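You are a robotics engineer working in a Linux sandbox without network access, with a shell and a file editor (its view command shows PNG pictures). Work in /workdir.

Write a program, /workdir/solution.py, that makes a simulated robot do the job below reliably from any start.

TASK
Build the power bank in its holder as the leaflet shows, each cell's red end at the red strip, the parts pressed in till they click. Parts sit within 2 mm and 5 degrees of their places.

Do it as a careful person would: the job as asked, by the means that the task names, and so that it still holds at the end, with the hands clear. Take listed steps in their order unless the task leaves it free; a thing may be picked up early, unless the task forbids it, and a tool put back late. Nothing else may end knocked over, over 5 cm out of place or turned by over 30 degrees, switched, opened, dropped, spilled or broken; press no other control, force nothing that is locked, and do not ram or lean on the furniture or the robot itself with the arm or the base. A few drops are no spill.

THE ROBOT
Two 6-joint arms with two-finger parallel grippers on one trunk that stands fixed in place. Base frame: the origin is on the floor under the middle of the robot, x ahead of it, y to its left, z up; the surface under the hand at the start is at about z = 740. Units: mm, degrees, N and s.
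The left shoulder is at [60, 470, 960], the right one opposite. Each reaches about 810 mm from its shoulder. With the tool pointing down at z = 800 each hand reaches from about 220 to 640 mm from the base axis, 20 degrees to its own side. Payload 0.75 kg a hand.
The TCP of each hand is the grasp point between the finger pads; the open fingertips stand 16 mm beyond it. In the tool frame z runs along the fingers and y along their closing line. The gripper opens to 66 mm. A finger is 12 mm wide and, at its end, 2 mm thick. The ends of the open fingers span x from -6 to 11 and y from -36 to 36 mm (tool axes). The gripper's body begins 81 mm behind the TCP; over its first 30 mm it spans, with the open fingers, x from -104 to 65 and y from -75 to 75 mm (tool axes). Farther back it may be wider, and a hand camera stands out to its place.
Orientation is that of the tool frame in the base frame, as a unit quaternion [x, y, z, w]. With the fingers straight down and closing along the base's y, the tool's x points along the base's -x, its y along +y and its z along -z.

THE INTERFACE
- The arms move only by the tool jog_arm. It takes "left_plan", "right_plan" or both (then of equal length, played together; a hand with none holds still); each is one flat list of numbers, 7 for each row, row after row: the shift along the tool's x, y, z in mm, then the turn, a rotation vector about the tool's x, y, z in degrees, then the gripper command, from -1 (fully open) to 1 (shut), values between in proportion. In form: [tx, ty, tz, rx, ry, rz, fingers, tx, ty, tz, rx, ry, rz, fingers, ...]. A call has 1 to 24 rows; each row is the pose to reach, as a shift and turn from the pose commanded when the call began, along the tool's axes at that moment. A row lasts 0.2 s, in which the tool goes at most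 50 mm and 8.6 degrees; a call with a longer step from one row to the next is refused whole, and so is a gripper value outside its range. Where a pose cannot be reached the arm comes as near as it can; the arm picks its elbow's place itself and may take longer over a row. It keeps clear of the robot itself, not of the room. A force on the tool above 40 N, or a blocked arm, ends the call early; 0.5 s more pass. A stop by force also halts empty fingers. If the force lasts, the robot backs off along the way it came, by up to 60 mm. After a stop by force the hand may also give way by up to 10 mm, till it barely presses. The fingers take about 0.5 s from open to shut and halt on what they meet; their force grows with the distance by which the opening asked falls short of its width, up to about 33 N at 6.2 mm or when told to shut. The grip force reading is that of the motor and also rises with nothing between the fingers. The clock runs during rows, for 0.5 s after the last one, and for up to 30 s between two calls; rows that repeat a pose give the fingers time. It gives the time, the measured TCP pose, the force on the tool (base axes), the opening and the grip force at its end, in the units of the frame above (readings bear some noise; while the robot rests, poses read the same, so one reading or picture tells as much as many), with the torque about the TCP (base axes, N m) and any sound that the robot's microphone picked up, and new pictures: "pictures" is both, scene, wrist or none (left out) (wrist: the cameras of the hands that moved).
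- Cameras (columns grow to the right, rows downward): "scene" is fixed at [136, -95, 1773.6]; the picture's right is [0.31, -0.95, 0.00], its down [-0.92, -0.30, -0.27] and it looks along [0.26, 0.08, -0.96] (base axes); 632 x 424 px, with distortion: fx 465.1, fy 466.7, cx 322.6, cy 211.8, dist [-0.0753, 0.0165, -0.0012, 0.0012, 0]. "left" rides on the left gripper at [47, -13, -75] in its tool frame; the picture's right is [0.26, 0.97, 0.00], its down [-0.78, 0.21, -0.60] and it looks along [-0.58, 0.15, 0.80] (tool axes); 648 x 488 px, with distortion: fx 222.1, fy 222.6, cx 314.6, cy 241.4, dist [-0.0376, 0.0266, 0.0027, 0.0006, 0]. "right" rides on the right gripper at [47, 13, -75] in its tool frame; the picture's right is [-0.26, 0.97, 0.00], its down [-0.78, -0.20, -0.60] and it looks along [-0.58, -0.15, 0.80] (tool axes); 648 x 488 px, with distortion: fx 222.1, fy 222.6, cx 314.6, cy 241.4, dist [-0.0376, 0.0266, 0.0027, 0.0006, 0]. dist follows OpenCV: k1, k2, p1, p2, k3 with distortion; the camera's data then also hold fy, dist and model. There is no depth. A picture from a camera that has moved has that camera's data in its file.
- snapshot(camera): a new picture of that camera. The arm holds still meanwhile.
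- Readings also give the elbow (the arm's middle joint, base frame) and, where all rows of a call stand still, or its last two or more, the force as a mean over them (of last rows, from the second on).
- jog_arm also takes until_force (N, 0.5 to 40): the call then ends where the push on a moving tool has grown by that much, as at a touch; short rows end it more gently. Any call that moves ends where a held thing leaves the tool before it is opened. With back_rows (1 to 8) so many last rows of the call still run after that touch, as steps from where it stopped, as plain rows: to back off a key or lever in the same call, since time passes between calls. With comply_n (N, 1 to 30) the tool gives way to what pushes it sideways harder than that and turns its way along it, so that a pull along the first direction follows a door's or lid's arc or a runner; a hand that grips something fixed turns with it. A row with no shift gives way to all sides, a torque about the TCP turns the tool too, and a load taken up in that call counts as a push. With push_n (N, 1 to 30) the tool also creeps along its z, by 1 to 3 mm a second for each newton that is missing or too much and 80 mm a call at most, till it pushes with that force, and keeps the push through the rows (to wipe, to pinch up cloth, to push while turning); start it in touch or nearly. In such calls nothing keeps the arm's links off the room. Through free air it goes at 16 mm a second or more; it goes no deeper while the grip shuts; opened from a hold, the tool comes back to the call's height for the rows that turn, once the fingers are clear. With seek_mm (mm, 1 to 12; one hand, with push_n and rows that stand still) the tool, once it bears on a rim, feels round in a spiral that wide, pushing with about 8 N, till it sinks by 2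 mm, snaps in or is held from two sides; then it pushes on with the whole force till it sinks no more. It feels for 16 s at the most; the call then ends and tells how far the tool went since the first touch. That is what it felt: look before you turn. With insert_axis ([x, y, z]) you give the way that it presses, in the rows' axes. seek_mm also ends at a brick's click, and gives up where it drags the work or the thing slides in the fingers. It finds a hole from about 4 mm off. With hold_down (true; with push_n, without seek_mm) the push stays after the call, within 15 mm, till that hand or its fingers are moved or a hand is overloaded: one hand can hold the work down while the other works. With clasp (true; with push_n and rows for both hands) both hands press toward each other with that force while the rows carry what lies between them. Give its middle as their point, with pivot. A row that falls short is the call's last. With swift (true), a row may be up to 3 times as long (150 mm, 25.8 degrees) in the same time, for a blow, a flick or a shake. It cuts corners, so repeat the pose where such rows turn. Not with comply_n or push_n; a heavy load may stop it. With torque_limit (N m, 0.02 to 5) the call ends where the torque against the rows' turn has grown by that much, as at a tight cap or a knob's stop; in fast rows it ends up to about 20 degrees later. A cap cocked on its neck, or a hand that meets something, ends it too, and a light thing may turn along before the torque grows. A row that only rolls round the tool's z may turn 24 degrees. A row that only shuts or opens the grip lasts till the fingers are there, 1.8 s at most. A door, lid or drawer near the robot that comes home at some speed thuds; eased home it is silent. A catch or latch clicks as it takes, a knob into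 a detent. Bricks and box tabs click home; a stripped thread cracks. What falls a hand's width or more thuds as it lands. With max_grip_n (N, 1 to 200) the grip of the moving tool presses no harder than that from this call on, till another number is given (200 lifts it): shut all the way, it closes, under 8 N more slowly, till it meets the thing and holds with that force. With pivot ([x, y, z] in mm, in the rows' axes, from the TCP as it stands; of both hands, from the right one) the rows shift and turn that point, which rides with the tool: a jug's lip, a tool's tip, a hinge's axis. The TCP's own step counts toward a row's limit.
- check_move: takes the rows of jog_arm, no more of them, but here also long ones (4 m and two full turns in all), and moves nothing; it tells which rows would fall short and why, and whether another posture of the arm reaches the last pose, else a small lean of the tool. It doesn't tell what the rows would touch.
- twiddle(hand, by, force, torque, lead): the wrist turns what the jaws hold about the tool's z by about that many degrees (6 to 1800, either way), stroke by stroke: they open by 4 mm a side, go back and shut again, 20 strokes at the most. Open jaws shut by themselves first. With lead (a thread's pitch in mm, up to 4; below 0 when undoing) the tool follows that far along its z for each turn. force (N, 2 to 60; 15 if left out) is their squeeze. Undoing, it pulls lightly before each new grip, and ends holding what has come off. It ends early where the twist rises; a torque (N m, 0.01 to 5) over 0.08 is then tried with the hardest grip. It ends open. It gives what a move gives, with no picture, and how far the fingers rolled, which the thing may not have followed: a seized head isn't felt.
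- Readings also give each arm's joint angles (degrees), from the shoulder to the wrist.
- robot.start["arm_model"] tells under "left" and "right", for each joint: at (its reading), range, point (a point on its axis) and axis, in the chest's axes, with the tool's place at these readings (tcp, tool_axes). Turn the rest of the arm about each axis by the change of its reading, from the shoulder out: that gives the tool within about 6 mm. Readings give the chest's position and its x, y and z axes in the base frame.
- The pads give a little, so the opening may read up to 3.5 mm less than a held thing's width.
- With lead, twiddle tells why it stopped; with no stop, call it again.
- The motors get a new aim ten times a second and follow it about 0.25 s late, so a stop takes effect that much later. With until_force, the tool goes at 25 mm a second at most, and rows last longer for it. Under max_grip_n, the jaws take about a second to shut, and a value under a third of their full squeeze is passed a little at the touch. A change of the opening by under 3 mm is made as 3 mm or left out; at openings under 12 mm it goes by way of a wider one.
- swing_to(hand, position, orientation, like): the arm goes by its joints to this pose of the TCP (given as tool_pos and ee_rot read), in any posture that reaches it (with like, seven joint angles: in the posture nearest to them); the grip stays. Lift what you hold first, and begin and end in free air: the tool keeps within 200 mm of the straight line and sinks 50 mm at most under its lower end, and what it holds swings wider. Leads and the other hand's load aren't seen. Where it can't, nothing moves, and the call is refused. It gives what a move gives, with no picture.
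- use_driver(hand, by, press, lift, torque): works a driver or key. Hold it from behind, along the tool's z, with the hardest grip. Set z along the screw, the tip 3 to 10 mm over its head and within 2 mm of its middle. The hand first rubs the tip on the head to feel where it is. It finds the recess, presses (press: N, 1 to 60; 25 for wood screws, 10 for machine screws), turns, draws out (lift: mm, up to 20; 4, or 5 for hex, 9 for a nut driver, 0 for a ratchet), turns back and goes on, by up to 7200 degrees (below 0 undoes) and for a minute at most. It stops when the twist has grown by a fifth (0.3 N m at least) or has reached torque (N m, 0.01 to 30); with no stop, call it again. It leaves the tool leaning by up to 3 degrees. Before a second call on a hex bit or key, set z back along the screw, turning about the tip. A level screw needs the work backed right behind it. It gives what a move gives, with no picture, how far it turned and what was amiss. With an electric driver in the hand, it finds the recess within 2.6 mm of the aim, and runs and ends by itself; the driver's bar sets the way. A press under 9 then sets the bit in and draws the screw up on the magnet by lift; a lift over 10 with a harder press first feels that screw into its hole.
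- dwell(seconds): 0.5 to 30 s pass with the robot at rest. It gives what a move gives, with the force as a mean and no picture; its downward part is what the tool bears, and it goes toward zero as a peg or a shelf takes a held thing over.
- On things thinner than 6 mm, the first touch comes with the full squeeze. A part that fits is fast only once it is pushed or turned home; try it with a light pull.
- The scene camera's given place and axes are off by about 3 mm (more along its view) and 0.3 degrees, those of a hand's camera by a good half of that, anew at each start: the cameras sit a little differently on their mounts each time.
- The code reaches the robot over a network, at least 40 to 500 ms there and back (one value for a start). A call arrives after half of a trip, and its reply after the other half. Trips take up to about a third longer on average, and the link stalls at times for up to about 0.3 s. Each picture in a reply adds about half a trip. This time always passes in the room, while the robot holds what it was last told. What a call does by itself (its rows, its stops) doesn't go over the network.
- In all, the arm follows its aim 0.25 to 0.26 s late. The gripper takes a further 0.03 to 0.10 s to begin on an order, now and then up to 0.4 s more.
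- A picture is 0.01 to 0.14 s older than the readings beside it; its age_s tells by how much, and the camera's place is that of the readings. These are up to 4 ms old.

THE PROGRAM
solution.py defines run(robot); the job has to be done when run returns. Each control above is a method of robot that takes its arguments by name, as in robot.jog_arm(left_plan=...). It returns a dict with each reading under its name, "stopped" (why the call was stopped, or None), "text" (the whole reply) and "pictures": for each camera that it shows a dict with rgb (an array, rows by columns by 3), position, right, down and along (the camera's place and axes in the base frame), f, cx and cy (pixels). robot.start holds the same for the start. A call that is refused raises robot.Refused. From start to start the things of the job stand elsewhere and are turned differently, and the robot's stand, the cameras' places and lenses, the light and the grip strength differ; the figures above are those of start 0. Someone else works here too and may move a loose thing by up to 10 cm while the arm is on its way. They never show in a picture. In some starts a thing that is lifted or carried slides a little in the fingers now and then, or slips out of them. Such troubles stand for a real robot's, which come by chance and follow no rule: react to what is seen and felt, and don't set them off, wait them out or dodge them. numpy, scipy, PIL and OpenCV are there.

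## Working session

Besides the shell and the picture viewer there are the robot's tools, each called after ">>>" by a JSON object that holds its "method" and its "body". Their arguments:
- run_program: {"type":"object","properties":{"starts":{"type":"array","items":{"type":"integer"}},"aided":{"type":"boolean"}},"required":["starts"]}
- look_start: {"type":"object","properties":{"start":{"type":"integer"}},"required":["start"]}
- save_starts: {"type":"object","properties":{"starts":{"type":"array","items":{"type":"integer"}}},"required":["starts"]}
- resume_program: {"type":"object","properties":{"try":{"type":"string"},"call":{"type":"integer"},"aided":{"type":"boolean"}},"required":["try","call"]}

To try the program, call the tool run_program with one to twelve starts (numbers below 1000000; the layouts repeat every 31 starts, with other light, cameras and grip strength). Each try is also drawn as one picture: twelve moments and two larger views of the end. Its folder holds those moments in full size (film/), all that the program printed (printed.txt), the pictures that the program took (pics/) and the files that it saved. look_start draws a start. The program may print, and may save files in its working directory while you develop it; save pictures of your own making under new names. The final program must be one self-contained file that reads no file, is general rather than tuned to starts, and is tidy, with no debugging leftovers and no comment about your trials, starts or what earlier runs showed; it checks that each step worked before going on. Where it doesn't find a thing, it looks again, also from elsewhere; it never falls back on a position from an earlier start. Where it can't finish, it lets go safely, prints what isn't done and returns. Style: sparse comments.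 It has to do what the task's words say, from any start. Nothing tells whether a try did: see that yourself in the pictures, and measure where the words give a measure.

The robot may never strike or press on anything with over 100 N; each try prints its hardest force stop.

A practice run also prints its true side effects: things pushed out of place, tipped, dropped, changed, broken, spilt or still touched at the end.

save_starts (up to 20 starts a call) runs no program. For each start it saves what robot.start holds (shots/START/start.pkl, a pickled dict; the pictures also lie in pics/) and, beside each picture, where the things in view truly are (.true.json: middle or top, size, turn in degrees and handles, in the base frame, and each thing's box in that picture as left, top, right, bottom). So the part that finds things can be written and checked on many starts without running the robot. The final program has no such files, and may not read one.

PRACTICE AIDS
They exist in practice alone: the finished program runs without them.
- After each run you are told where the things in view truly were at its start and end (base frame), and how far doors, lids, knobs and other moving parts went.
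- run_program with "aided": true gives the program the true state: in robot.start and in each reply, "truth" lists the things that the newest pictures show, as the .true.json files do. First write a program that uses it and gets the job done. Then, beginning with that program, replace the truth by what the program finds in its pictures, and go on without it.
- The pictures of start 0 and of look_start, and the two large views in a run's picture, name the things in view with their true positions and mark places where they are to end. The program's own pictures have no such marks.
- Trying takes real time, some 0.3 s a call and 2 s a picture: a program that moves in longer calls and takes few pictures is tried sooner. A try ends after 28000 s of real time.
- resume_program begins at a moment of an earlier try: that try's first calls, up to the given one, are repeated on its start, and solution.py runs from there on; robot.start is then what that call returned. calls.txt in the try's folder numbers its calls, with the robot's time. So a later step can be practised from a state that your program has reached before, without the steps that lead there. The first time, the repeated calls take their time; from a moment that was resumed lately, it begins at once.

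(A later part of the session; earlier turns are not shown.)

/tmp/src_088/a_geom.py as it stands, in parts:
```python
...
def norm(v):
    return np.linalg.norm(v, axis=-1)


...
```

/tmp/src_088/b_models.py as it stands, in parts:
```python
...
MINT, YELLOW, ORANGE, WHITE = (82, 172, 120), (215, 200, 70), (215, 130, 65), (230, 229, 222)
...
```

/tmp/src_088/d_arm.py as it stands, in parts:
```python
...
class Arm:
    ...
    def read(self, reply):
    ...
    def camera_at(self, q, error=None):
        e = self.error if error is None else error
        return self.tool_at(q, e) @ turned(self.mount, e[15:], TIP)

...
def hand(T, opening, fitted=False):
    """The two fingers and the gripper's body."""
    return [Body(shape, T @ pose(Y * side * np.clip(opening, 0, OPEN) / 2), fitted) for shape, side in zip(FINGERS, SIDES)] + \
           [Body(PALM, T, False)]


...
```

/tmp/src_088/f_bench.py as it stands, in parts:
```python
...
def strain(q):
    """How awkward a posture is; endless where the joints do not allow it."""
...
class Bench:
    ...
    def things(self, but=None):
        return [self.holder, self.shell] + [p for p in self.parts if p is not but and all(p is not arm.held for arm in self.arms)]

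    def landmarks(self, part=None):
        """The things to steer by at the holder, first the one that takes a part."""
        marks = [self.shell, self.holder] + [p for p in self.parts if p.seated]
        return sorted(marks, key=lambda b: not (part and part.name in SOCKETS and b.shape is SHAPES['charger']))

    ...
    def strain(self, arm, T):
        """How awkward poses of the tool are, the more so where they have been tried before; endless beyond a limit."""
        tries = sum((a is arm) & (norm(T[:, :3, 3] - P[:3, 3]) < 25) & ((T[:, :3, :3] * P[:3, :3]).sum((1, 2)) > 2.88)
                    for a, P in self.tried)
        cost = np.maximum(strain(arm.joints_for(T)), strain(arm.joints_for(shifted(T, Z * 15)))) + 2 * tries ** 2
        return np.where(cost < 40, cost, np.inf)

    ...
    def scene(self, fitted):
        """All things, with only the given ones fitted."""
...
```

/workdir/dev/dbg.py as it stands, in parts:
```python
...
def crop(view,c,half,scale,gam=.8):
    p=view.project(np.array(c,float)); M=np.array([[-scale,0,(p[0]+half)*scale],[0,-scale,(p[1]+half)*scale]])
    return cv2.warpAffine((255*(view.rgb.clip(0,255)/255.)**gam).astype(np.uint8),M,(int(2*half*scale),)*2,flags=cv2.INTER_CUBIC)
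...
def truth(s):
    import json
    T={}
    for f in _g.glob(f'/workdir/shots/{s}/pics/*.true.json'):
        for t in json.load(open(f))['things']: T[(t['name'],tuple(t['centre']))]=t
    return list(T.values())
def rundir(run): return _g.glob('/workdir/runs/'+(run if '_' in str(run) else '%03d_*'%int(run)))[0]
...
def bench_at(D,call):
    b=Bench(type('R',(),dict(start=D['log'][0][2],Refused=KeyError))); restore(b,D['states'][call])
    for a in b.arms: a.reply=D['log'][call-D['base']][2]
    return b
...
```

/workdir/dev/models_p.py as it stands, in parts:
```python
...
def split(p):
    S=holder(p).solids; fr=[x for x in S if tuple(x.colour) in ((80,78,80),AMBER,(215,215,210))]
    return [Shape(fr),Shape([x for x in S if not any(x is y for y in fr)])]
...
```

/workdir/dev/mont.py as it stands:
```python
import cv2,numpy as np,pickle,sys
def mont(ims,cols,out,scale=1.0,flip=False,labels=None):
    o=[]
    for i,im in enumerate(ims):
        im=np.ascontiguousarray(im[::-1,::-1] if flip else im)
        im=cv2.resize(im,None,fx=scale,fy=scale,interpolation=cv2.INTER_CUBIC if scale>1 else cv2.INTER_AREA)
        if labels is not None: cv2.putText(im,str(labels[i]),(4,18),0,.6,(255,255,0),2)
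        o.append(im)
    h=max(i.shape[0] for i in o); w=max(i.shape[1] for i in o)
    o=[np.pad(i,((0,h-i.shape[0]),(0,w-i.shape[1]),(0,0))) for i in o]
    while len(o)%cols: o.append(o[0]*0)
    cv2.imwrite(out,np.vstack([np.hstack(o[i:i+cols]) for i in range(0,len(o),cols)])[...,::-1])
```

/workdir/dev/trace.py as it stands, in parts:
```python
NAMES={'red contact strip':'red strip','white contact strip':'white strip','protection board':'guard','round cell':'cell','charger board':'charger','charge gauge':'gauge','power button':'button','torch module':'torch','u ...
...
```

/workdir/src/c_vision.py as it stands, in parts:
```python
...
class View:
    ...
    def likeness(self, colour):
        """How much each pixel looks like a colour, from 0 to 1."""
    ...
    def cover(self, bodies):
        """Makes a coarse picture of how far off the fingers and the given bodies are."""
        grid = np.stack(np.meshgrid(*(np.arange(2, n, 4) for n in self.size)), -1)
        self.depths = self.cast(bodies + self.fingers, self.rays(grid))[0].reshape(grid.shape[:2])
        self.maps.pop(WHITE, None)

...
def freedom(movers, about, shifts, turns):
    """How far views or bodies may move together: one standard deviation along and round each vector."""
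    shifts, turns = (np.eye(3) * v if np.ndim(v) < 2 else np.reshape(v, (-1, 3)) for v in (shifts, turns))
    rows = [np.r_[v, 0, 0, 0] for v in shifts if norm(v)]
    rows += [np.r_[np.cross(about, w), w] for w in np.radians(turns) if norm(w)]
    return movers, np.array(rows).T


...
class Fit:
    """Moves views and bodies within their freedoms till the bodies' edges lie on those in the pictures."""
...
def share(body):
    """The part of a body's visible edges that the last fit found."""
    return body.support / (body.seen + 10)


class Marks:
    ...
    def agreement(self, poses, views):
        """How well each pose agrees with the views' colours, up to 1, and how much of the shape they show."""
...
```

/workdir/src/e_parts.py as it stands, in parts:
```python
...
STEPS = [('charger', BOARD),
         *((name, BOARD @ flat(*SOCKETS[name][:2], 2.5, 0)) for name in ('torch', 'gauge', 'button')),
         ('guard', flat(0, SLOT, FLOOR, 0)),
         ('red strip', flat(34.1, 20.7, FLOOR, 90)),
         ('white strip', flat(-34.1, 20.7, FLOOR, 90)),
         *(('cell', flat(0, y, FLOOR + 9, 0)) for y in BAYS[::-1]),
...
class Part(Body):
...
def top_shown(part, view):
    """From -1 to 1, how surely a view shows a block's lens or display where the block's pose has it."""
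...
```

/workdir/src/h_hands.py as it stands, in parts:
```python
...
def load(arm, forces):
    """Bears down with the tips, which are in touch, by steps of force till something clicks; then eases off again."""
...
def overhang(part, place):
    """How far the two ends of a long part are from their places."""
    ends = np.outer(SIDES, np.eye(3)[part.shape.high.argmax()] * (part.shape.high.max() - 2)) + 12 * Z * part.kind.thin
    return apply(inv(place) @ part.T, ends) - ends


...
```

```bash
cd /workdir && cat src/f_bench.py
```

```text
# ---------------------------------------------------------------- the bench: what is where, and moving about

PARK = np.array([0, -10, 115, 0, 65, 0.0])
DOWN = np.diag([-1.0, 1, -1])
BEHIND = Shape([Solid([(x + 0.4 * z, y, z) for x in (215, 400) for y in (-600, 900) for z in (0, 300)], PALE, True)], 400)
BESIDE = Shape([box(-300, 215, 530, 900, 0, 90, PALE, True)], 400)


def attitudes(step):
    """A grid of the tool's swings, tilts and rolls."""
    swing, tilt, roll = np.mgrid[-60:61:5 * step, 0:55:step, 0:360:5 * step]
    return spin(2, swing) @ spin(1, -tilt) @ DOWN @ spin(2, roll)


def strain(q):
    """How awkward a posture is; endless where the joints do not allow it."""
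    _, shoulder, elbow, forearm, wrist, roll = np.moveaxis(q, -1, 0)
    points, _, T = linkage(np.zeros(3), q)
    (x, y, _), (back_x, back_y, back_z) = np.moveaxis(points[..., 3, :], -1, 0), np.moveaxis(T[..., :3, :] @ (-104, 0, -96, 1), -1, 0)
    from_body = np.min([(np.hypot(x + SHOULDER[0], SHOULDER[1] - abs(y)) - 200) / 2.5, (x - 115) / 2,
                        np.maximum(back_x - 135, back_z + 130), np.hypot(back_x, back_y) - 150], 0)
    excesses = ((58 - elbow) / 12, (42 - elbow) / 3, (28 - wrist) / 8, (shoulder - 62) / 4, (abs(roll) - 158) / 8, abs(forearm) / 70,
                (22 - from_body) / 4)
    return np.where(((q > LOWEST) & (q < HIGHEST)).all(-1) & (from_body > 0), (np.maximum(excesses, 0) ** 2).sum(0), np.inf)


def pointed(arm, tip, tilt, roll=0.0, swing=0.0):
    """The tool with its tips at a point, leaning away from the shoulder."""
    R = turn(Z * (heading(np.asarray(tip) - arm.shoulder) + swing)) @ turn(-Y * tilt) @ DOWN @ turn(Z * (roll + swing))
    return pose(tip - R @ TIP, R)


def lowest(bodies):
    return min(apply(b.T, b.shape.points)[:, 2].min() for b in bodies)


def has_room(part, things):
    """False where a find coincides with a known thing."""
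    others = [b for b in things if b.shape not in TRAYS or part.shape in TRAYS]
    return clearance([part], others, 1) > -5 and all(b.distances(part.middle[None], 1)[0] > 0 for b in others)


class Bench:
    def __init__(self, robot):
        self.link = Link(robot)
        self.arms = [Arm(self.link, side) for side in ('left', 'right')]
        self.holder, self.shell = (Body(SHAPES[name], flat(520, 0, TABLE, 0)) for name in ('holder', 'shell'))
        self.parts, self.stands, self.sightings, self.tried, self.witness = [], [], [], [], None

    def other(self, arm):
        return self.arms[arm is self.arms[0]]

    def named(self, name):
        return next((p for p in self.parts if p.name == name), None)

    def things(self, but=None):
        return [self.holder, self.shell] + [p for p in self.parts if p is not but and all(p is not arm.held for arm in self.arms)]

    def landmarks(self, part=None):
        """The things to steer by at the holder, first the one that takes a part."""
        marks = [self.shell, self.holder] + [p for p in self.parts if p.seated]
        return sorted(marks, key=lambda b: not (part and part.name in SOCKETS and b.shape is SHAPES['charger']))

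    def obstacles(self, but=None):
        return self.things(but) + self.stands + [Body(BEHIND, self.holder.T), Body(BESIDE, self.holder.T)]

    def on_mat(self, points):
        """Which points lie well within the table's edges."""
        return (np.abs(points[..., :2] - self.holder.T[:2, 3]) < (185, 290)).all(-1)

    def strain(self, arm, T):
        """How awkward poses of the tool are, the more so where they have been tried before; endless beyond a limit."""
        tries = sum((a is arm) & (norm(T[:, :3, 3] - P[:3, 3]) < 25) & ((T[:, :3, :3] * P[:3, :3]).sum((1, 2)) > 2.88)
                    for a, P in self.tried)
        cost = np.maximum(strain(arm.joints_for(T)), strain(arm.joints_for(shifted(T, Z * 15)))) + 2 * tries ** 2
        return np.where(cost < 40, cost, np.inf)

    def loaded(self, arm, T):
        return hand(T, max(arm.opening, arm.grip)) + ([Body(arm.held.shape, T @ arm.hold)] if arm.held else [])

    def way(self, arm, q):
        """A joint path to q that arches over what is in between."""
        around = self.obstacles() + self.loaded(self.other(arm), self.other(arm).tool)

        def room(posture):
            bodies = self.loaded(arm, arm.tool_at(posture))
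            return min(clearance(bodies, around, 20), lowest(bodies) - TABLE - 14)
        ends = room(arm.q) - 2, room(q) - 2
        far, angle = gap(arm.tool, arm.tool_at(q))
        u = np.linspace(0, 1, int(max(far / 30, angle / 6, np.abs(q - arm.q).max() / 6)) + 4)[1:]
        u = (u + u * u * (3 - 2 * u)) / 2
        need = np.minimum(18, np.minimum(ends[0] + 2 * far * u, ends[1] + 2 * far * (1 - u)))
        best = None
        for lift, fold in ((0, 0), (3, 0), (6, 0), (10, 4), (15, 10), (22, 20), (32, 30)):
            path = arm.q + np.outer(u, q - arm.q) + np.outer(np.sin(np.pi * u).clip(0) ** 0.7, (0, -lift - fold / 2, fold, 0, 0, 0))
            worst = min(room(p) - n for p, n in zip(path, need))
            if best is None or worst > best[0]:
                best = worst, path
            if worst >= 0:
                break
        return best[1]

    def travel(self, arm, goal, pictures='none'):
        q = arm.joints_for(goal) if np.ndim(goal) == 2 else goal
        if not np.isfinite(strain(q)):
            raise Setback('a pose is out of reach')
        if norm(arm.tool_at(q)[:3, 3] - arm.tool[:3, 3]) > 90:
            arm.local = np.eye(4)
        try:
            move({arm: self.way(arm, q)}, pictures, wait=2)
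        except Setback:
            self.tried += [(arm, arm.tool_at(q))] * 2
            raise

    def park(self, arm):
        self.witness = None
        q = np.r_[PARK[:5], np.clip(arm.q[5], -150, 150)]
        if np.abs(q - arm.q).max() > 5:
            self.travel(arm, q)

    def viewpoint(self, arm, target, distance, direction, busy=()):
        """The cost and the posture at which the camera sees a point clear of the fingers, looking about along a direction."""
        R = np.tile(turn(Z * heading(target - arm.shoulder)) @ attitudes(3)[::2, ::3].reshape(-1, 3, 3), (3, 1, 1))
        rays, farther = R @ arm.mount[:3, :3] @ unit(np.array([0, -0.4, 1])), np.repeat([0, 20, 45], len(R) // 3)
        T = pose(target - rays * (distance + farther)[:, None] - R @ arm.mount[:3, 3], R)
        q, around = arm.joints_for(T), self.obstacles()
        cost = self.strain(arm, T) + (norm(rays - unit(direction)) / 0.25) ** 2 + np.abs(q - arm.q).max(1) / 100 + farther / 20
        outline = np.vstack([apply(b.T, b.shape.points) for b in hand(np.eye(4), arm.grip)])
        cost[(T[:, 2, :3] @ outline.T).min(1) + T[:, 2, 3] < TABLE + 22] = np.inf
        for k in np.argsort(cost)[:200]:
            bodies = hand(T[k], arm.grip)
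            if np.isfinite(cost[k]) and clearance(bodies, around, 11) > 10 and clearance(bodies, busy, 26) > 25:
                return cost[k], q[k]
        return np.inf, None

    def view(self, arm):
        other = self.other(arm)
        if arm.side not in arm.reply.get('pictures', {}) or arm.reply['t'] < other.reply['t']:
            reply = self.link.call('snapshot', camera=arm.side)
            arm.reply = dict(arm.reply, t=max(arm.reply['t'], other.reply['t']), pictures=reply['pictures'])
        hands = hand(arm.tool, arm.opening)[:2] + hand(other.tool, other.opening)
        view = View(arm.reply['pictures'][arm.side], arm.camera_at(arm.q), arm.gain, hands)
        arm.gain, view.arm, view.q = view.gain, arm, arm.q
        return view

    def look(self, target, distance, direction=-Z, arms=None):
        """A view of a point, taken by the arm that does it best."""
        arms = arms or [arm for arm in self.arms if not arm.held]
        options = [(*self.viewpoint(arm, np.array(target, float), distance, direction), arm) for arm in arms]
        _, q, arm = min(options, key=lambda option: option[0] + 2 * (option[2].q[1] < 0))
        if q is None:
            raise Setback('no posture gives a view')
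        self.park(self.other(arm))
        self.travel(arm, q, 'wrist')
        return self.view(arm)

    def scene(self, fitted):
        """All things, with only the given ones fitted."""
        for arm in self.arms:
            if arm.held:
                arm.held.T = arm.tool @ arm.hold
        bodies = [self.holder, self.shell] + self.parts
        for body in bodies:
            body.fitted = body in fitted
        return bodies

    # ------------------------------------------------------------ calibration

    def find_mount(self, arm):
        """Finds the camera's place on the hand from the outlines of the fingers."""
        views = []
        for arm.grip in (24, 45, OPEN):
            send({arm: [arm.aim] * 3}, 'wrist')
            views.append(View(arm.reply['pictures'][arm.side], arm.mount, fingers=hand(np.eye(4), arm.opening, True)[:2]))
        Fit([(view, []) for view in views], [freedom(views, arm.mount[:3, 3], 2, 0.2)], (12, 5, 3))
        arm.mount = views[0].T

    def find_holder(self):
        for arm, y in itertools.product(self.arms, (0, 120, -120)):
            view = self.look((490, y, TABLE), 290, arms=[arm])
            view.cover([])
            kind = KINDS['holder']
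            places = candidates(kind, kind.lies, [view], [], lambda p: norm(p[:, :2] - (500, 0)) < 300, 3)
            if self.sight(arm, [flat(*T[:2, 3], TABLE, heading(T[:3, 0])) for T in places]):
                self.holder.T = view.T @ self.sightings[-1][2]
                self.holder.T = flat(*self.holder.T[:2, 3], TABLE, heading(self.holder.T[:3, 0]))
                return self.calibrate()
        raise GiveUp('the holder was not found')

    def sight(self, arm, guesses=None):
        """Fits the holder in the arm's picture, to learn from it where the arm truly is."""
        view, place, fits = self.view(arm), self.holder.T, []
        starts = {mover: mover.T for mover in [view] + view.fingers}
        size, reaches = ((2.5, 0.8), (12, 5, 3)) if guesses is None else ((10, 3), (30, 12, 6, 3))
        for T in [place] if guesses is None else [G @ pose(Y * bays * 22) for G in guesses for bays in range(-2, 3)]:
            self.holder.T = self.shell.T = T
            fit = Fit([(view, self.scene([self.holder, self.shell]))],
                      [freedom(list(starts), arm.tip, *size),
                       freedom([self.shell], self.shell.middle, (0.4, 0.4, 0), (0, 0, 0.2))], reaches)
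            if share(self.holder) > 0.5 and self.holder.support + self.shell.support > 300:
                fits.append((share(self.holder) + share(self.shell), self.sighting(fit, view)))
            for mover, start in starts.items():
                mover.T = start
        self.holder.T = self.shell.T = place
        if fits:
            self.sightings.append(max(fits, key=lambda fit: fit[0])[1])
        return bool(fits)

    def sighting(self, fit, view):
        doubt = fit.doubt(view, self.holder.middle) + np.diag([0.3] * 3 + [0.15] * 3) ** 2
        return view.arm, view.q, inv(view.T) @ self.holder.T, np.linalg.inv(np.linalg.cholesky(doubt))

    def sight_afar(self, views):
        """Carries the calibration farther out by way of the trays and the lid."""
        for name in ('short tray', 'long tray', 'lid'):
            self.seek(name, views)
        for part in self.parts:
            part.T = flat(*part.T[:3, 3], heading(part.T[:3, 0]))
        bodies = self.scene(self.things())
        freedoms = [freedom([view] + view.fingers, view.T[:3, 3], 4, 1) for view in views]
        for view, free in zip(views, freedoms):
            Fit([(view, bodies)], [free], (14, 6))
        freedoms += [freedom([p], p.middle, (5, 5, 3 * (p.shape not in TRAYS)), (0, 0, 2)) for p in self.parts]
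        fit, before = Fit([(view, bodies) for view in views], freedoms, (7, 5, 3), 400), self.holder.T
        self.sightings += [self.sighting(fit, view) for view in views]
        self.calibrate()
        for mover in self.parts + views + [finger for view in views for finger in view.fingers]:
            mover.T = self.holder.T @ inv(before) @ mover.T

    def calibrate(self):
        """Adjusts the arms' errors and the holder's place to all sightings of the holder."""
        count, start = len(ERROR_SIZES), self.holder.T
        groups = [[np.array(column) for column in zip(*(s[1:] for s in self.sightings if s[0] is arm))] for arm in self.arms]

        def holder_at(x):
            return start @ flat(30 * x[-3], 30 * x[-2], 0, 5 * x[-1])

        def misses(x):
            found = [x]
            for k, (arm, group) in enumerate(zip(self.arms, groups)):
                if group:
                    q, relative, weight = group
                    E = arm.camera_at(q, x[k * count:(k + 1) * count] * ERROR_SIZES) @ relative @ inv(holder_at(x))
                    miss = np.c_[apply(E, self.holder.middle) - self.holder.middle, turn_of(E)]
                    found.append((weight @ miss[..., None]).ravel())
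            return np.concatenate(found)
        x = np.r_[np.concatenate([arm.error / ERROR_SIZES for arm in self.arms]), 0, 0, 0]
        for _ in range(3):
            r = misses(x)
            J = np.array([(misses(x + 1e-3 * d) - r) / 1e-3 for d in np.eye(len(x))]).T
            w = np.where(np.arange(len(r)) < len(x), 1, (1 + (r / 4) ** 2) ** -0.25)
            x = x - np.linalg.lstsq(J * w[:, None], r * w, rcond=None)[0]
        for k, arm in enumerate(self.arms):
            arm.error = x[k * count:(k + 1) * count] * ERROR_SIZES
        self.holder.T = self.shell.T = holder_at(x)

    def tour(self, arm):
        """Looks at the holder in several postures."""
        self.park(self.other(arm))
        stops = (-150, 0, 130), (-90, 30, 90), (-30, -30, 110), (30, 25, 90), (90, -30, 80), (150, 10, 100)
        for roll, swing, height in stops[::1 if arm.q[5] < 0 else -1]:
            outward = unit(self.holder.middle - arm.shoulder) * (1, 1, 0)
            tip = self.holder.middle + Z * (height - 15) - outward * (20 + 60 * (abs(roll) < 60))
            options = np.array([arm.joints_for(pointed(arm, tip, tilt, roll, swing * s))
                                for tilt in range(10, 55, 5) for s in (1, 0.5, 0)])
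            cost = strain(options) + np.arange(len(options)) * 0.1 + np.arange(len(options)) % 3
            if np.isfinite(cost.min()):
                self.travel(arm, options[cost.argmin()], 'wrist')
                if self.sight(arm, [self.holder.T] if sum(s[0] is arm for s in self.sightings) < 3 else None):
                    self.calibrate()

    # ------------------------------------------------------------ keeping track of the loose things

    def region(self, name):
        """Where on the table a kind of thing is looked for; the neighbour's kit and the leaflet lie beyond."""
        x, y = self.holder.T[:2, 3]
        return lambda p: (p[:, 0] > 240) & (p[:, 0] < x + 210) & (p[:, 1] > y - 470) & (p[:, 1] < y + (540 if name == 'cell' else 345))

    def take_stock(self, views):
        """Checks the known things against the views and looks in them for the missing ones."""
        for part in [p for p in self.things()[2:] if not p.seated]:
            others, T = self.things(part), part.T
            for view in views:
                view.cover(others)
            if part.kind.marks.agreement(T[None], views)[1][0] > 0.5:
                refine(part, views, others, 2)
                if part.score < 0.35:
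                    self.parts.remove(part)
        for name in list(KINDS)[1:]:
            self.seek(name, views)

    def seek(self, name, views):
        kind, (tray, rack) = KINDS[name], RACKS.get(name, (None, None))
        while wanted := kind.count - sum(p.name == name for p in self.parts):
            found = search(name, views, self.things(), None, hints=[p.T @ rack for p in self.parts if p.name == tray])
            count = len(self.parts)
            for lies in [kind.lies[:2]] + [LEANING] * (name == 'cell'):
                found = found or [p for p in search(name, views, self.things(), self.region(name), wanted, lies)
                                  if has_room(p, self.things())]
            for part in found:
                if len(self.parts) < count + wanted and has_room(part, self.things()):
                    self.parts.append(part)
            if len(self.parts) == count:
                return

    def examine(self, part):
        """Looks closely at a part, from several sides where its top has to be told; false if it is not there."""
        kind, others, middle = part.kind, self.things(part), part.middle
        facing = part.T[:3, 1] * (1, 1, 0) * np.sign(part.T[0, 1]) * kind.thin
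        view = self.look(middle, 105 + part.shape.radius / 2, facing - Z)
        found = search(part.name, [view], others, lambda p: norm((p - middle)[:, :2]) < 25 + part.shape.radius / 2, hints=[part.T])
        if found and 'strip' in part.name:  # its contacts look alike
            found = search(part.name, [view], others, None, hints=[found[0].T @ pose(X * shift) for shift in (0, -22, 22, -44, 44)])
        if not found or not has_room(found[0], [p for p in self.parts if p.seated and p.name == part.name]):
            return False
        part.T, part.propped = found[0].T, False
        levels = [z for z in levels_of(others) if borne(part.middle[None, :2], others, z)[0]]
        level = min(levels, key=lambda z: abs(z - part.foot), default=part.foot)
        if kind.small or (kind.thin or part.name == 'cell') and abs(part.T[2, 0]) < 0.04 and part.foot < level + 6 * kind.thin:
            part.T = lowered(part, view, level)
        if kind.thin:
            fits = [fit_ends(part.name, T, view, others, depth) for T in (part.T, found[0].T) for depth in (0.5, 3)]
            part.T = max(fits, key=lambda fit: fit.score - 0.02 * abs(fit.foot - level)).T
        if part.name in ('torch', 'gauge'):
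            find_lean(part, self.find_top(part, [view], level), others)
        return True

    def find_top(self, part, views, level):
        """Tells by looks from several sides which way round a block lies, and gives all the views."""
        kind, others, yaw = part.kind, self.things(part), heading(max(part.T[:2, :3].T, key=norm))
        ways = [Part(part.name, flat(0, 0, 0, yaw + quarter) @ lie) for lie in kind.lies for quarter in range(0, 360, 90)]
        ways = [w for k, w in enumerate(ways) if all(gap(kind.likes(v.T, w.T), w.T)[1] > 5 for v in ways[:k])]
        (totals, outlines, signs), faced, view = np.zeros((3, len(ways))), [], views[0]
        for way in ways:
            way.T = shifted(way.T, part.middle - way.middle)
            way.T = lowered(way, view, level)
        while True:
            for k, way in enumerate(ways):
                refine(way, [view], others, 2.5, (14, 6, 3))
                totals[k] += way.score - 0.2 * (way.T[2, 2] < -0.5)
                outlines[k] += share(way)
                signs[k] += top_shown(way, view)
                way.T = lowered(way, view, level)
            signs[outlines < 0.8 * outlines.max()] = 0  # a face in deep shade may look like the display
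            order = np.argsort(-totals - 1.5 * signs)
            part.T = ways[order[0]].T
            if len(faced) > 3 or faced and signs[order[0]] > 0.5 and outlines[order[0]] > 0.78 * len(views):
                return views
            sides = [ways[k].T[:3, 2] * (1, 1, 0) for k in order] + [X, Y, -X, -Y]
            faced.append(next(unit(s) for s in sides if norm(s) > 0.5 and all(unit(s) @ f < 0.7 for f in faced)))
            views.append(view := self.look(part.middle, 105, -faced[-1] - Z))
            view.cover(others)

    def look_round(self, point):
        self.take_stock([self.look(point, 190, np.r_[slant, -1]) for slant in ((0.5, 0.3), (0, -0.3))])

    def survey(self, slant=(0, 0)):
        views = []
        for arm, (x, y) in itertools.product(self.arms, ((110, 40), (90, 230), (-120, 260), (-140, 40))):
            arm.grip = arm.grip if arm.held else OPEN
            with contextlib.suppress(Setback):
                views.append(self.look(self.holder.T[:3, 3] + (x, y * arm.sign, 0), 230, np.r_[slant, -1], None if arm.held else [arm]))
        return views
```

```bash
cd /workdir && cat dev/pre.py | head -60; cat > /tmp/j1.py <<'EOF'
exec(open('/workdir/dev/pre.py').read())
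D=load('089_start303')
for c in (263,269,274,283,288,293,295,297,302,307,309,311,316,319):
    A=bench_at(D,c).arms[1]
    print(c,A.q.round(1),strain(A.q).round(1), A.aim.round(1))
EOF
python /tmp/j1.py
```

```text
import glob as _g
for _f in sorted(_g.glob('/workdir/src/*.py'))+['/workdir/dev/dbg.py']: exec(compile(open(_f).read(),_f,'exec'))
263 [ 57.9  59.7  48.2 -40.8  54.9 -98.8] 1.0 [ 58.2  59.   47.3 -41.2  54.7 -99.1]
269 [ 57.6  61.8  46.9 -39.9  54.  -99.4] 1.2 [ 57.4  61.2  47.  -40.7  53.7 -98.8]
274 [ 57.6  62.2  47.6 -41.7  52.  -97. ] 1.1 [ 57.6  62.   47.1 -41.6  51.9 -96.9]
283 [ 57.4  61.6  48.1 -39.8  53.1 -98.9] 1.0 [ 57.   59.   48.3 -40.2  52.4 -98.5]
288 [ 57.3  61.8  48.3 -41.1  51.7 -97.2] 1.0 [ 57.3  61.8  47.2 -40.9  51.7 -97. ]
293 [ 57.3  60.4  48.4 -39.5  53.5 -99.4] 1.0 [ 57.2  57.9  47.8 -39.7  53.3 -99.2]
295 [  55.1   65.7   34.3  -26.7   63.6 -112. ] 11.5 [  54.8   65.    33.2  -26.6   63.6 -112.1]
297 [  55.2   66.8   33.1  -27.    63.8 -111.7] 14.8 [  55.4   66.1   32.1  -27.2   63.9 -111.3]
302 [  55.2   66.9   34.6  -28.    61.7 -110.7] 11.6 [  55.2   66.8   33.6  -27.7   61.7 -110.3]
307 [  55.3   65.9   33.2  -27.3   63.9 -111.6] 13.9 [  55.3   63.3   32.8  -27.4   63.9 -111.6]
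309 [  53.3   67.6   27.6  -17.8   71.6 -120.6] inf [  52.9   65.5   26.7  -17.7   71.9 -121.2]
311 [  54.7   68.9   26.9  -19.9   74.4 -121.4] inf [  54.2   67.8   26.7  -20.3   74.9 -121. ]
316 [  54.1   68.3   26.4  -21.4   77.3 -120.6] inf [  53.9   67.    26.7  -21.8   76.7 -120. ]
319 [  54.1   68.6   27.9  -21.8   75.  -119.9] inf [  54.    68.9   26.7  -21.7   75.4 -119.6]
```

```bash
cd /workdir && cat dev/dbg.py | head -90; cat /tmp/v.py; grep -h "in place" runs/0[78]*/trace.txt | grep -v "guard\|strip" | head -60
```

```text
import sys,pickle,time; sys.path.insert(0,'/workdir/dev')
from mont import mont
import numpy as np, cv2
np.set_printoptions(precision=2,suppress=True,linewidth=200)
def overlay(view,bodies,scale=2,crop=None,gam=.7,m=None):
    im=(255*(view.rgb.clip(0,255)/255.)**gam).astype(np.uint8)
    im=cv2.resize(im,None,fx=scale,fy=scale,interpolation=cv2.INTER_CUBIC)
    if m is None: m=view.edge_points(bodies,3000); good=np.ones(len(m['n']),bool)
    else: good=m['good']
    px=(view.pixels(m['n'])+.5)*scale-.5
    for p,g in zip(px,good): cv2.circle(im,tuple(int(round(v*16)) for v in p),8,(255,255,0) if g else (255,0,255),-1,cv2.LINE_8,4)
    if crop is not None:
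        c,w,h=crop; c=view.project(c)*scale; x=int(np.clip(c[0]-w/2,0,im.shape[1]-w)); y=int(np.clip(c[1]-h/2,0,im.shape[0]-h)); im=im[y:y+h,x:x+w]
    return im
def paramfit(build,p,keys,fits,pick,prior=2.0):
    """one Gauss-Newton step on shape parameters with the fits' freedoms eliminated; build(p)->list of shapes, pick(body)->index or None"""
    base=build(p); D=[]
    for k in keys:
        q=type(p)(p); q[k]+=1e-3; D.append([(a.points-b.points)/1e-3 for a,b in zip(build(q),base)])
    H=np.eye(len(keys))/prior**2; g=np.zeros(len(keys))
    for fit in fits:
        Js,Ks,r,w=[],[],[],[]
        for m in fit.matches:
            K=np.zeros((len(m['J']),len(keys)))
            for b,body in enumerate(m['bodies']):
                j=pick(body)
                if j is None: continue
                i=m['body']==b; s=body.shape; e=m['edge'][i]; u=(s.span[e,0]+(s.span[e,1]-s.span[e,0])*m['u'][i])[:,None]
                for k in range(len(keys)):
                    d=D[k][j][s.ends[e,0]]*(1-u)+D[k][j][s.ends[e,1]]*u
                    K[i,k]=((d@body.T[:3,:3].T)*m['pull'][i]).sum(1)
            ww=m['quality']*np.exp(-.5*(m['miss']/1.0)**2); t=ww.sum(1)
            Js.append(m['J']);Ks.append(K);r.append((ww*m['miss']).sum(1)/(t+1e-9));w.append(m['weight']*t/(t+.15))
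        if not Js: continue
        J,K,r,w=map(np.concatenate,(Js,Ks,r,w))
        A=(J.T*w)@J+np.eye(J.shape[1]); B=(J.T*w)@K
        H+=(K.T*w)@K-B.T@np.linalg.solve(A,B); g+=(K.T*w)@r-B.T@np.linalg.solve(A,(J.T*w)@r-fit.theta)
    d=np.linalg.solve(H,g)
    for k,v in zip(keys,d): p[k]=float(p[k]+v)
    return dict(zip(keys,np.sqrt(np.diag(np.linalg.inv(H)))))
def show(p,sd=None): print(','.join(f'{k}={v:.2f}'+(f'[{sd[k]:.1f}]' if sd and sd.get(k,0)>.1 else '') for k,v in p.items()))
def crop(view,c,half,scale,gam=.8):
    p=view.project(np.array(c,float)); M=np.array([[-scale,0,(p[0]+half)*scale],[0,-scale,(p[1]+half)*scale]])
    return cv2.warpAffine((255*(view.rgb.clip(0,255)/255.)**gam).astype(np.uint8),M,(int(2*half*scale),)*2,flags=cv2.INTER_CUBIC)
class P(dict):
    __getattr__=dict.__getitem__
def arm_of(reply,side):
    class R: start=reply
    return Arm(R,side)
def replay_aims(D,side):
    """yields (index,name,q before,q,aim,previous row's aim)"""
    A=arm_of(D['log'][0][2],side); T=linkage(A.shoulder,A.q)[2]
    for i,(n,k,r) in enumerate(D['log']):
        if n=='swing_to' and k['hand']==side: prev=T; T=pose(k['position'],Rotation.from_quat(k['orientation']).as_matrix())
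        elif n=='jog_arm' and side+'_plan' in k:
            rows=np.reshape(k[side+'_plan'],(-1,7)); Ts=[T]+[T@pose(x[:3],turn(x[3:6])) for x in rows]; T=Ts[-1]
            prev=next((t for t in Ts[::-1] if max(gap(t,T))>1e-3),T)
        else: continue
        q0=A.q; A.read(r); yield i,n,q0,A.q,angles(A.shoulder,T),angles(A.shoulder,prev)
        if r['stopped']: T=linkage(A.shoulder,A.q)[2]
NAMES={'red contact strip':'red strip','white contact strip':'white strip','protection board':'guard','round cell':'cell','charger board':'charger','charge gauge':'gauge','power button':'button','torch module':'torch','upper shell':'lid'}
def truth(s):
    import json
    T={}
    for f in _g.glob(f'/workdir/shots/{s}/pics/*.true.json'):
        for t in json.load(open(f))['things']: T[(t['name'],tuple(t['centre']))]=t
    return list(T.values())
def rundir(run): return _g.glob('/workdir/runs/'+(run if '_' in str(run) else '%03d_*'%int(run)))[0]
class Pic(dict):
    def __getitem__(s,k):
        v=dict.__getitem__(s,k)
        return (cv2.imread(s.file)[...,::-1].copy() if v is None else cv2.imdecode(v,1) if v.ndim<3 else v) if k=='rgb' else v
def load(run):
    D=pickle.load(open(rundir(run)+'/log.pkl','rb'))
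    files={c:sorted(_g.glob(rundir(run)+'/pics/*_%s.png'%c),key=lambda f:int(f.split('/')[-1].split('_')[0])) for c in ('left','right','scene')}
    for i,(_,_,r) in list(enumerate(D['log']))[::-1]:
        for c,p in r.get('pictures',{}).items():
            r['pictures'][c]=p=Pic(p); p.file=files[c].pop() if files[c] else None
    if os.path.exists(rundir(run)+'/states.pkl'): D['states']=pickle.load(open(rundir(run)+'/states.pkl','rb'))
    return D
exec(open('/workdir/dev/rec.py').read())
def bench_at(D,call):
    b=Bench(type('R',(),dict(start=D['log'][0][2],Refused=KeyError))); restore(b,D['states'][call])
    for a in b.arms: a.reply=D['log'][call-D['base']][2]
    return b
def bench_of(D,run,name):
    b=Bench(type('R',(),dict(start=D['log'][0][2],Refused=KeyError))); restore(b,pickle.load(open(rundir(run)+f'/{name}.pkl','rb'))); return b
def views_of(D,b,idx):
    out=[]
    for k,i in idx:
exec(open('/workdir/dev/pre.py').read())
# usage: v.py run call,call,... [half scale cols]   (nearest earlier picture of each call)
D=load(sys.argv[1]); base=D['base']; ims=[]; lab=[]
half=int(sys.argv[3]) if len(sys.argv)>3 else 70; sc=float(sys.argv[4]) if len(sys.argv)>4 else 3
for c in map(int,sys.argv[2].split(',')):
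    while not D['log'][c-base][2].get('pictures'): c-=1
    n,k,r=D['log'][c-base]
    for side,p in r.get('pictures',{}).items():
        v=View(p,MOUNTS.get(side)); ims.append(crop(v,TIP+Z*3,half,sc) if half else cv2.resize(p['rgb'][::-1,::-1],None,fx=sc,fy=sc)); lab.append(c)
mont(ims,min(len(ims),int(sys.argv[5]) if len(sys.argv)>5 else 3),'/tmp/v.png',labels=lab)
711  in place cell False 0.91 true [535  69 774] t58 y-88 761-788
77  in place charger True 0.77 true [ 536 -106  763] t0 y-90 760-767
76  in place charger True 0.64 true [ 535 -106  763] t0 y-90 760-767
94  in place charger True 0.69 true [ 535 -107  763] t0 y-91 760-767
136  in place torch True 0.94 true [510 -10 768] t0 y88 761-775
107  in place charger True 0.74 true [535  43 763] t0 y-90 760-767
406  in place gauge False 0.84 true [535   1 769] t0 y91 761-778
412  in place button True 0.84 true [510   1 769] t0 y-82 761-778
```

```bash
cd /workdir && cat > /tmp/j2.py <<'EOF'
exec(open('/workdir/dev/pre.py').read())
D=load('089_start303')
ims=[]
for c,name in ((406,'gauge'),(412,'button'),(412,'gauge'),(412,'torch'),(401,'gauge'),(406,'torch'),(406,'button'),(406,'charger'),(407,'gauge'),(408,'gauge')):
    b=bench_at(D,c); r=D['log'][c][2]
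    b0=bench_at(D,401)
    b.parts=b0.parts
    A=[a for a in b.arms if a.side in r.get('pictures',{})][0]
    view=View(r['pictures'][A.side],A.camera_at(A.q),A.gain,hand(A.tool,A.opening)[:2])
    part=[p for p in b.parts if p.name==name][0]; place=part.T
    Fit([(view, b.scene(b.landmarks() + [part]))],
        [freedom([view], part.middle, 3, 1), freedom([part], part.middle, 1.5, 1.5)], (20, 8, 3))
    view.cover(b.things(part))
    print(c,name,share(part).round(2),part.kind.marks.agreement(part.T[None], [view]),overhang(part,place).round(1).tolist(), top_shown(part,view) if name in('gauge','torch') else '')
    if name=='gauge' and c in(406,412):
        ims.append(crop(view,part.middle,50,4))
        m=view.likeness(WHITE); v2=type('V',(),dict(rgb=np.dstack([m*255]*3),project=view.project)); ims.append(crop(v2,part.middle,50,4))
mont(ims,4,'/tmp/v.png')
EOF
python /tmp/j2.py; grep -n "gauge" src/b_models.py
```

```text
406 gauge 0.84 (array([-0.1]), array([1.65])) [[-0.9, -0.5, 0.3], [-0.2, -0.5, 0.2]] 0.7539510130882263
412 button 0.82 (array([0.52]), array([1.91])) [[0.2, -0.7, -1.1], [0.3, -0.4, -1.1]] 
412 gauge 0.84 (array([-0.15]), array([1.57])) [[0.0, -0.8, -0.9], [0.3, -0.6, -0.9]] 1.0
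412 torch 0.89 (array([0.69]), array([1.38])) [[-0.8, 0.3, -0.5], [-0.6, -0.1, -0.5]] 1.0
401 gauge 0.74 (array([-0.06]), array([1.46])) [[-0.5, -0.3, 0.7], [-0.2, -0.5, 0.7]] 0.6274094581604004
406 torch 0.89 (array([0.58]), array([1.55])) [[-0.6, 0.3, -0.4], [-0.5, -0.1, -0.4]] 1.0
406 button 0.88 (array([0.69]), array([1.74])) [[-0.1, 0.1, 0.0], [-0.4, 0.1, 0.0]] 
406 charger 0.45 (array([0.28]), array([1.12])) [[0.0, -0.5, -0.9], [0.0, -0.6, -1.3]] 
407 gauge 0.8 (array([-0.22]), array([1.14])) [[-0.2, -0.2, -0.1], [0.0, -0.6, -0.1]] 1.0
408 gauge 0.74 (array([-0.11]), array([1.12])) [[-0.7, -0.7, 0.1], [-0.3, -0.9, 0.1]] 0.7127355933189392
14:SOCKETS = {'torch': (26.0, -3.83, 5.3, 6.3), 'gauge': (0.0, 7.6, 13.3, 5.75), 'button': (-24.85, 7.09, 4.8, 4.8)}
97:          'gauge': Shape([box(-13, 13, -5.4, 5.4, 0, 16, WHITE), box(-12.2, 12.2, -4.9, 4.9, 16, 16.1, INK)]),
```

View /tmp/v.png

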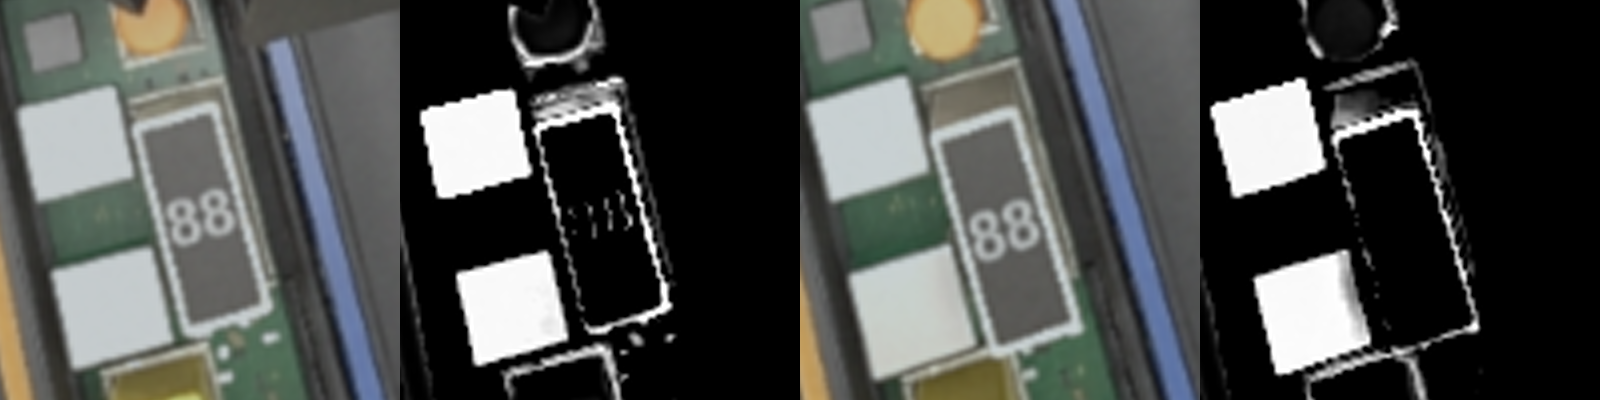

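```bash
cd /workdir && cat > /tmp/j3.py <<'EOF'
exec(open('/workdir/dev/pre.py').read())
D=load('089_start303')
ims=[]
for c in (433,434,436):
    b=bench_at(D,c); r=D['log'][c][2]
    A=[a for a in b.arms if a.side in r.get('pictures',{})][0]
    view=View(r['pictures'][A.side],A.camera_at(A.q),A.gain,hand(A.tool,A.opening)[:2])
    ims.append(crop(view,(726,-116,746),100,2))
mont(ims,3,'/tmp/v.png')
# empty / filled sockets
for run in ('089_start303','089_start253','089_start273','089_start254','089_start297','089_start272'):
    D=load(run); tr=open(rundir(run)+'/trace.txt').read().splitlines()
    done={l.split()[2]:int(l.split()[0]) for l in tr if ' DONE ' in l}
    cs=[int(l.split()[0]) for l in tr if (' bearing ' in l or ' in place' in l)]
    empt=[c for c in cs if done['charger']<c<done['torch']][:2]
    full=[int(l.split()[0]) for l in tr if ' in place guard' in l or 'in place red' in l]
    for c in empt+full:
        while not D['log'][c][2].get('pictures'): c-=1
        b=bench_at(D,c); r=D['log'][c][2]
        A=[a for a in b.arms if a.side in r.get('pictures',{})][0]
        view=View(r['pictures'][A.side],A.camera_at(A.q),A.gain,hand(A.tool,A.opening)[:2])
        b.parts=[p for p in b.parts if p.name!='gauge']
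        place=b.shell.T@STEPS[2][1]; part=Part('gauge',place); b.parts.append(part)
        Fit([(view, b.scene(b.landmarks() + [part]))],
            [freedom([view], part.middle, 3, 1), freedom([part], part.middle, 1.5, 1.5)], (20, 8, 3))
        view.cover(b.things(part))
        print(run,c,'full ' if c>done['gauge'] else 'empty',round(share(part),2),round(top_shown(part,view),2),norm(overhang(part,place)).max().round(1))
EOF
python /tmp/j3.py
```

```text
089_start303 94 empty 0.0 0.0 0.0
089_start303 106 empty 0.31 0 4.1
089_start303 401 full  0.74 0.63 0.9
089_start253 92 empty 0.0 0.0 0.0
089_start253 105 empty 0.53 0.0 0.5
089_start253 343 full  0.76 0.84 1.4
089_start253 379 full  0.0 0.0 0.0
089_start273 107 empty 0.58 -1.0 2.5
089_start273 108 empty 0.71 0.32 2.4
089_start273 372 full  0.87 1.0 1.4
089_start273 410 full  0.55 0.0 0.7
089_start254 105 empty 0.76 -0.55 3.0
089_start254 106 empty 0.77 0.17 3.2
089_start254 335 full  0.75 1.0 0.7
089_start254 412 full  0.68 0.12 1.0
089_start297 113 empty 0.17 0.0 0.9
089_start297 126 empty 0.75 0.8 3.3
089_start297 378 full  0.8 0.53 1.0
089_start297 435 full  0.83 1.0 1.3
089_start272 109 empty 0.0 0.0 0.0
089_start272 121 empty 0.27 0 3.3
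089_start272 282 full  0.74 0.5 1.7
089_start272 326 full  0.33 0.0 1.4
```

View /tmp/v.png

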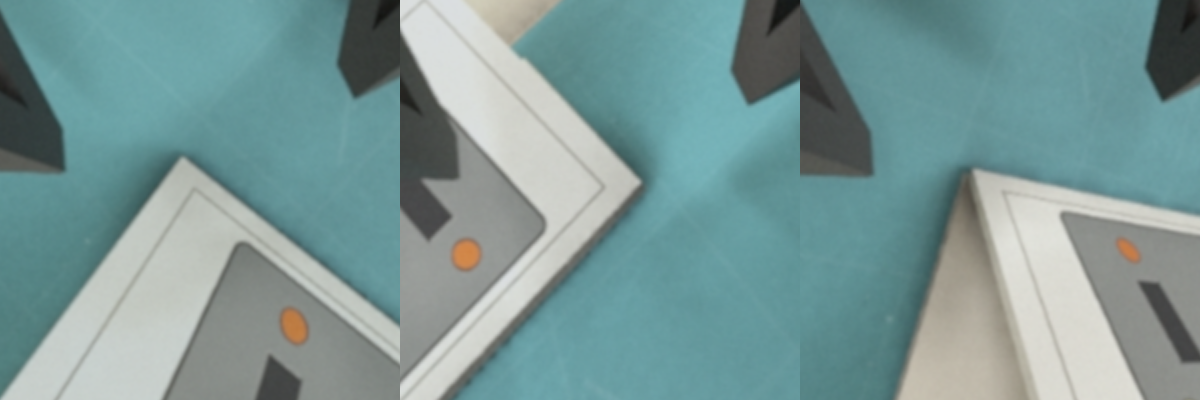

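```bash
cd /workdir && cat > /tmp/j4.py <<'EOF'
exec(open('/workdir/dev/pre.py').read())
rows={}
for s in range(31):
    T=truth(s); sh=[t for t in T if t['name']=='lower shell']
    if not sh: continue
    for t in T:
        if t['name'] in NAMES: rows.setdefault(NAMES[t['name']],[]).append(t['centre'][0]-sh[0]['centre'][0])
    rows.setdefault('holder x',[]).append(sh[0]['centre'][0])
for k,v in rows.items(): print(k,len(v),np.round(sorted(v)[:2]),np.round(sorted(v)[-4:]))
EOF
python /tmp/j4.py; cat src/hh_awkward.py
```

```text
red strip 12 [92. 93.] [104. 105. 112. 124.]
white strip 12 [47. 47.] [58. 60. 66. 78.]
guard 12 [-11. -11.] [ 77.  93. 120. 121.]
cell 72 [-247. -245.] [12. 21. 28. 39.]
charger 12 [-62. -45.] [ 57.  74.  90. 106.]
gauge 12 [-138. -127.] [ 89. 109. 121. 161.]
button 12 [-192. -158.] [ 98.  99. 100. 110.]
torch 12 [-218. -216.] [-61. -36.   9.  92.]
lid 12 [-176. -173.] [-140. -134. -133. -115.]
holder x 12 [485. 485.] [535. 535. 535. 535.]


# ---------------------------------------------------------------- parts that lie where no proper grip gets at them

def set_down(bench, arm):
    """Puts the held part on a free spot of the table, as it is held."""
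    around, grid = bench.obstacles(), np.mgrid[-180:60:20, -280:281:20, 0:1].reshape(3, -1).T + bench.holder.T[:3, 3]
    ways = [shifted(turned(arm.tool, Z * yaw, arm.tip), -arm.tip) for yaw in (0, -30, 30, -60, 60, -90, 90)]
    spots = np.vstack([shifted(T, grid + Z * (0.5 - lowest(bench.loaded(arm, T)))) for T in ways])
    strains = bench.strain(arm, spots)
    for room, limit in ((25, 1), (14, 3), (7, 8), (2, 30)):
        for T in (spots[k] for k in np.argsort(strains) if strains[k] < limit):
            if clearance(bench.loaded(arm, T)[::-1], around, room) >= room:
                bench.travel(arm, hover(arm, T, 25))
                glide(arm, T, step=3, free=False)
                let_go(arm, 10)
                return rise(arm, 40)
    raise Setback('no spot is free')


def pinches(bench, part, step):
    """All grips on a lying part that an arm can take, the best first."""
    points, options = apply(part.T, part.shape.points), []
    for arm, up in itertools.product(bench.arms, np.arange(0, min(part.middle[2] - part.foot - 0.5, 5), 1.5)):
        for T, cost in zip(*stances(bench, arm, part.middle + Z * up, step)):
            width, (x, y, z) = np.ptp(points @ T[:3, 1]), np.abs(T[:3, 1] @ part.T[:3, :3])
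            skew = 1 - max(x, y, z, np.hypot(x, y) * (part.kind.axis is not None))
            if skew < 0.07:  # pinched more askew, it would shoot away
                options.append((cost + width / 2 + up + 60 * skew, Step('pick', arm, inv(part.T) @ T, width, part.T)))
    return [step for _, step in sorted(options, key=lambda option: option[0])]


def fetch(bench, part):
    """Pinches a part in whatever way works and puts it down where there is room; false if there is no way."""
    around = bench.obstacles(part)
    for grid, room in ((3, 3), (3, 0.2), (1, 0.2), (1, -1.5)):
        for step in pinches(bench, part, grid):
            if all(clearance([body], around, 3) >= room for body in hand(part.T @ step.grip, step.width + part.kind.room)[::-1]):
                bench.tried.append((step.arm, part.T @ step.grip))
                bench.park(bench.other(step.arm))
                grasp(bench, part, step)
                step.arm.width = max(step.arm.opening + 1, 6)
                check_grip(step.arm)
                lift(bench, step.arm)
                set_down(bench, step.arm)
                return True
    return False


def shoves(part):
    """Where the tips may be set to slide a part, which way, and how hard they bear down: behind it, or on top of a block."""
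    if part.name != 'cell':
        ways, corners = [turn(Z * yaw) @ X for yaw in range(0, 360, 15)], apply(part.T, part.shape.points) - part.middle
        return [(part.middle + way * ((corners @ way).min() - 8), way, 0) for way in ways] + \
               [(part.middle + Z * (corners[:, 2].max() + 2), way, 5) for way in ways[::2]]
    frame = flat(*part.middle, heading(part.T[:3, 0]))
    ways = [((-40, y, -2), X) for y in (0, -3, 3, -6, 6)] + [((x, -17, -2), Y) for x in (0, -27, 27)]
    return [(apply(frame, np.multiply(point, (side, side, 1))), frame[:3, :3] @ way * side, 0) for point, way in ways for side in SIDES]


def shove(bench, part):
    """Slides a part with shut fingers to where there is more room; false if there is no way."""
    around, options = [b for b in bench.obstacles(part) if norm(b.middle - part.middle) < b.shape.radius + 220], []
    skin = np.vstack([apply(b.T, b.shape.skin[::5]) for b in hand(np.eye(4), 0)])
    spine = part.middle + np.outer(np.linspace(-0.75, 0.75, 5), part.T[:3, 0] * part.shape.high[0])

    def room(shift):
        return clearance([Body(part.shape, shifted(part.T, shift))], around, 1)

    def trouble(shift):
        free = np.min([b.distances(spine + shift + 18 * Z, 30) for b in around], 0)
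        far = min(norm((part.middle + shift - arm.shoulder)[:2]) for arm in bench.arms)
        return max(far - 640, 0) / 4 - (free.max() + free.mean()) / 2
    for (tip, way, force), arm in itertools.product(shoves(part), bench.arms):
        T, cost = stances(bench, arm, tip)
        for shift in np.outer(range(0, 100, 15), way):
            points = skin @ T[:, :3, :3].swapaxes(1, 2) + T[:, None, :3, 3] + shift
            tight = 4 - np.min([b.distances(points, 4).min(1) for b in around], 0)
            cost = np.maximum(cost, strain(arm.joints_for(shifted(T, shift))) + tight ** 3)
            T, cost = T[cost < 30], cost[cost < 30]
            if not len(T) or room(shift + Z) < min(room(Z), 0) - 1 or not bench.on_mat(part.middle + shift) and shift[0] < 0:
                break
            if trouble(shift) < trouble(0 * Z) - 1:
                own = trouble(shift) + norm(shift) / 30 + norm(np.cross(tip - part.middle, way)) / 4
                options += [(own + cost[k] / 3, arm, T[k], shift, force) for k in np.argsort(cost)[:8]]
    for _, arm, T, shift, force in sorted(options, key=lambda option: option[0]):
        if (force or clearance(hand(T, 0), [part]) > -2) and \
                all(clearance(hand(shifted(T, s), 0), around, 2) > 1.5 for s in [*np.linspace(shift, 0, 7), 20 * Z, shift + 20 * Z]):
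            bench.tried.append((arm, T))
            bench.park(bench.other(arm))
            T = reach(bench, part, Step('shove', arm, inv(part.T) @ T, 0, part.T), 0)
            for arm.push, end in ((-force * Z, T), (unit(shift) * force / 2 - force * Z, shifted(T, shift))):
                glide(arm, end, step=3, free=False)
            arm.push, part.T = np.zeros(3), shifted(part.T, shift)
            rise(arm, 40)
            return True
    return False
```

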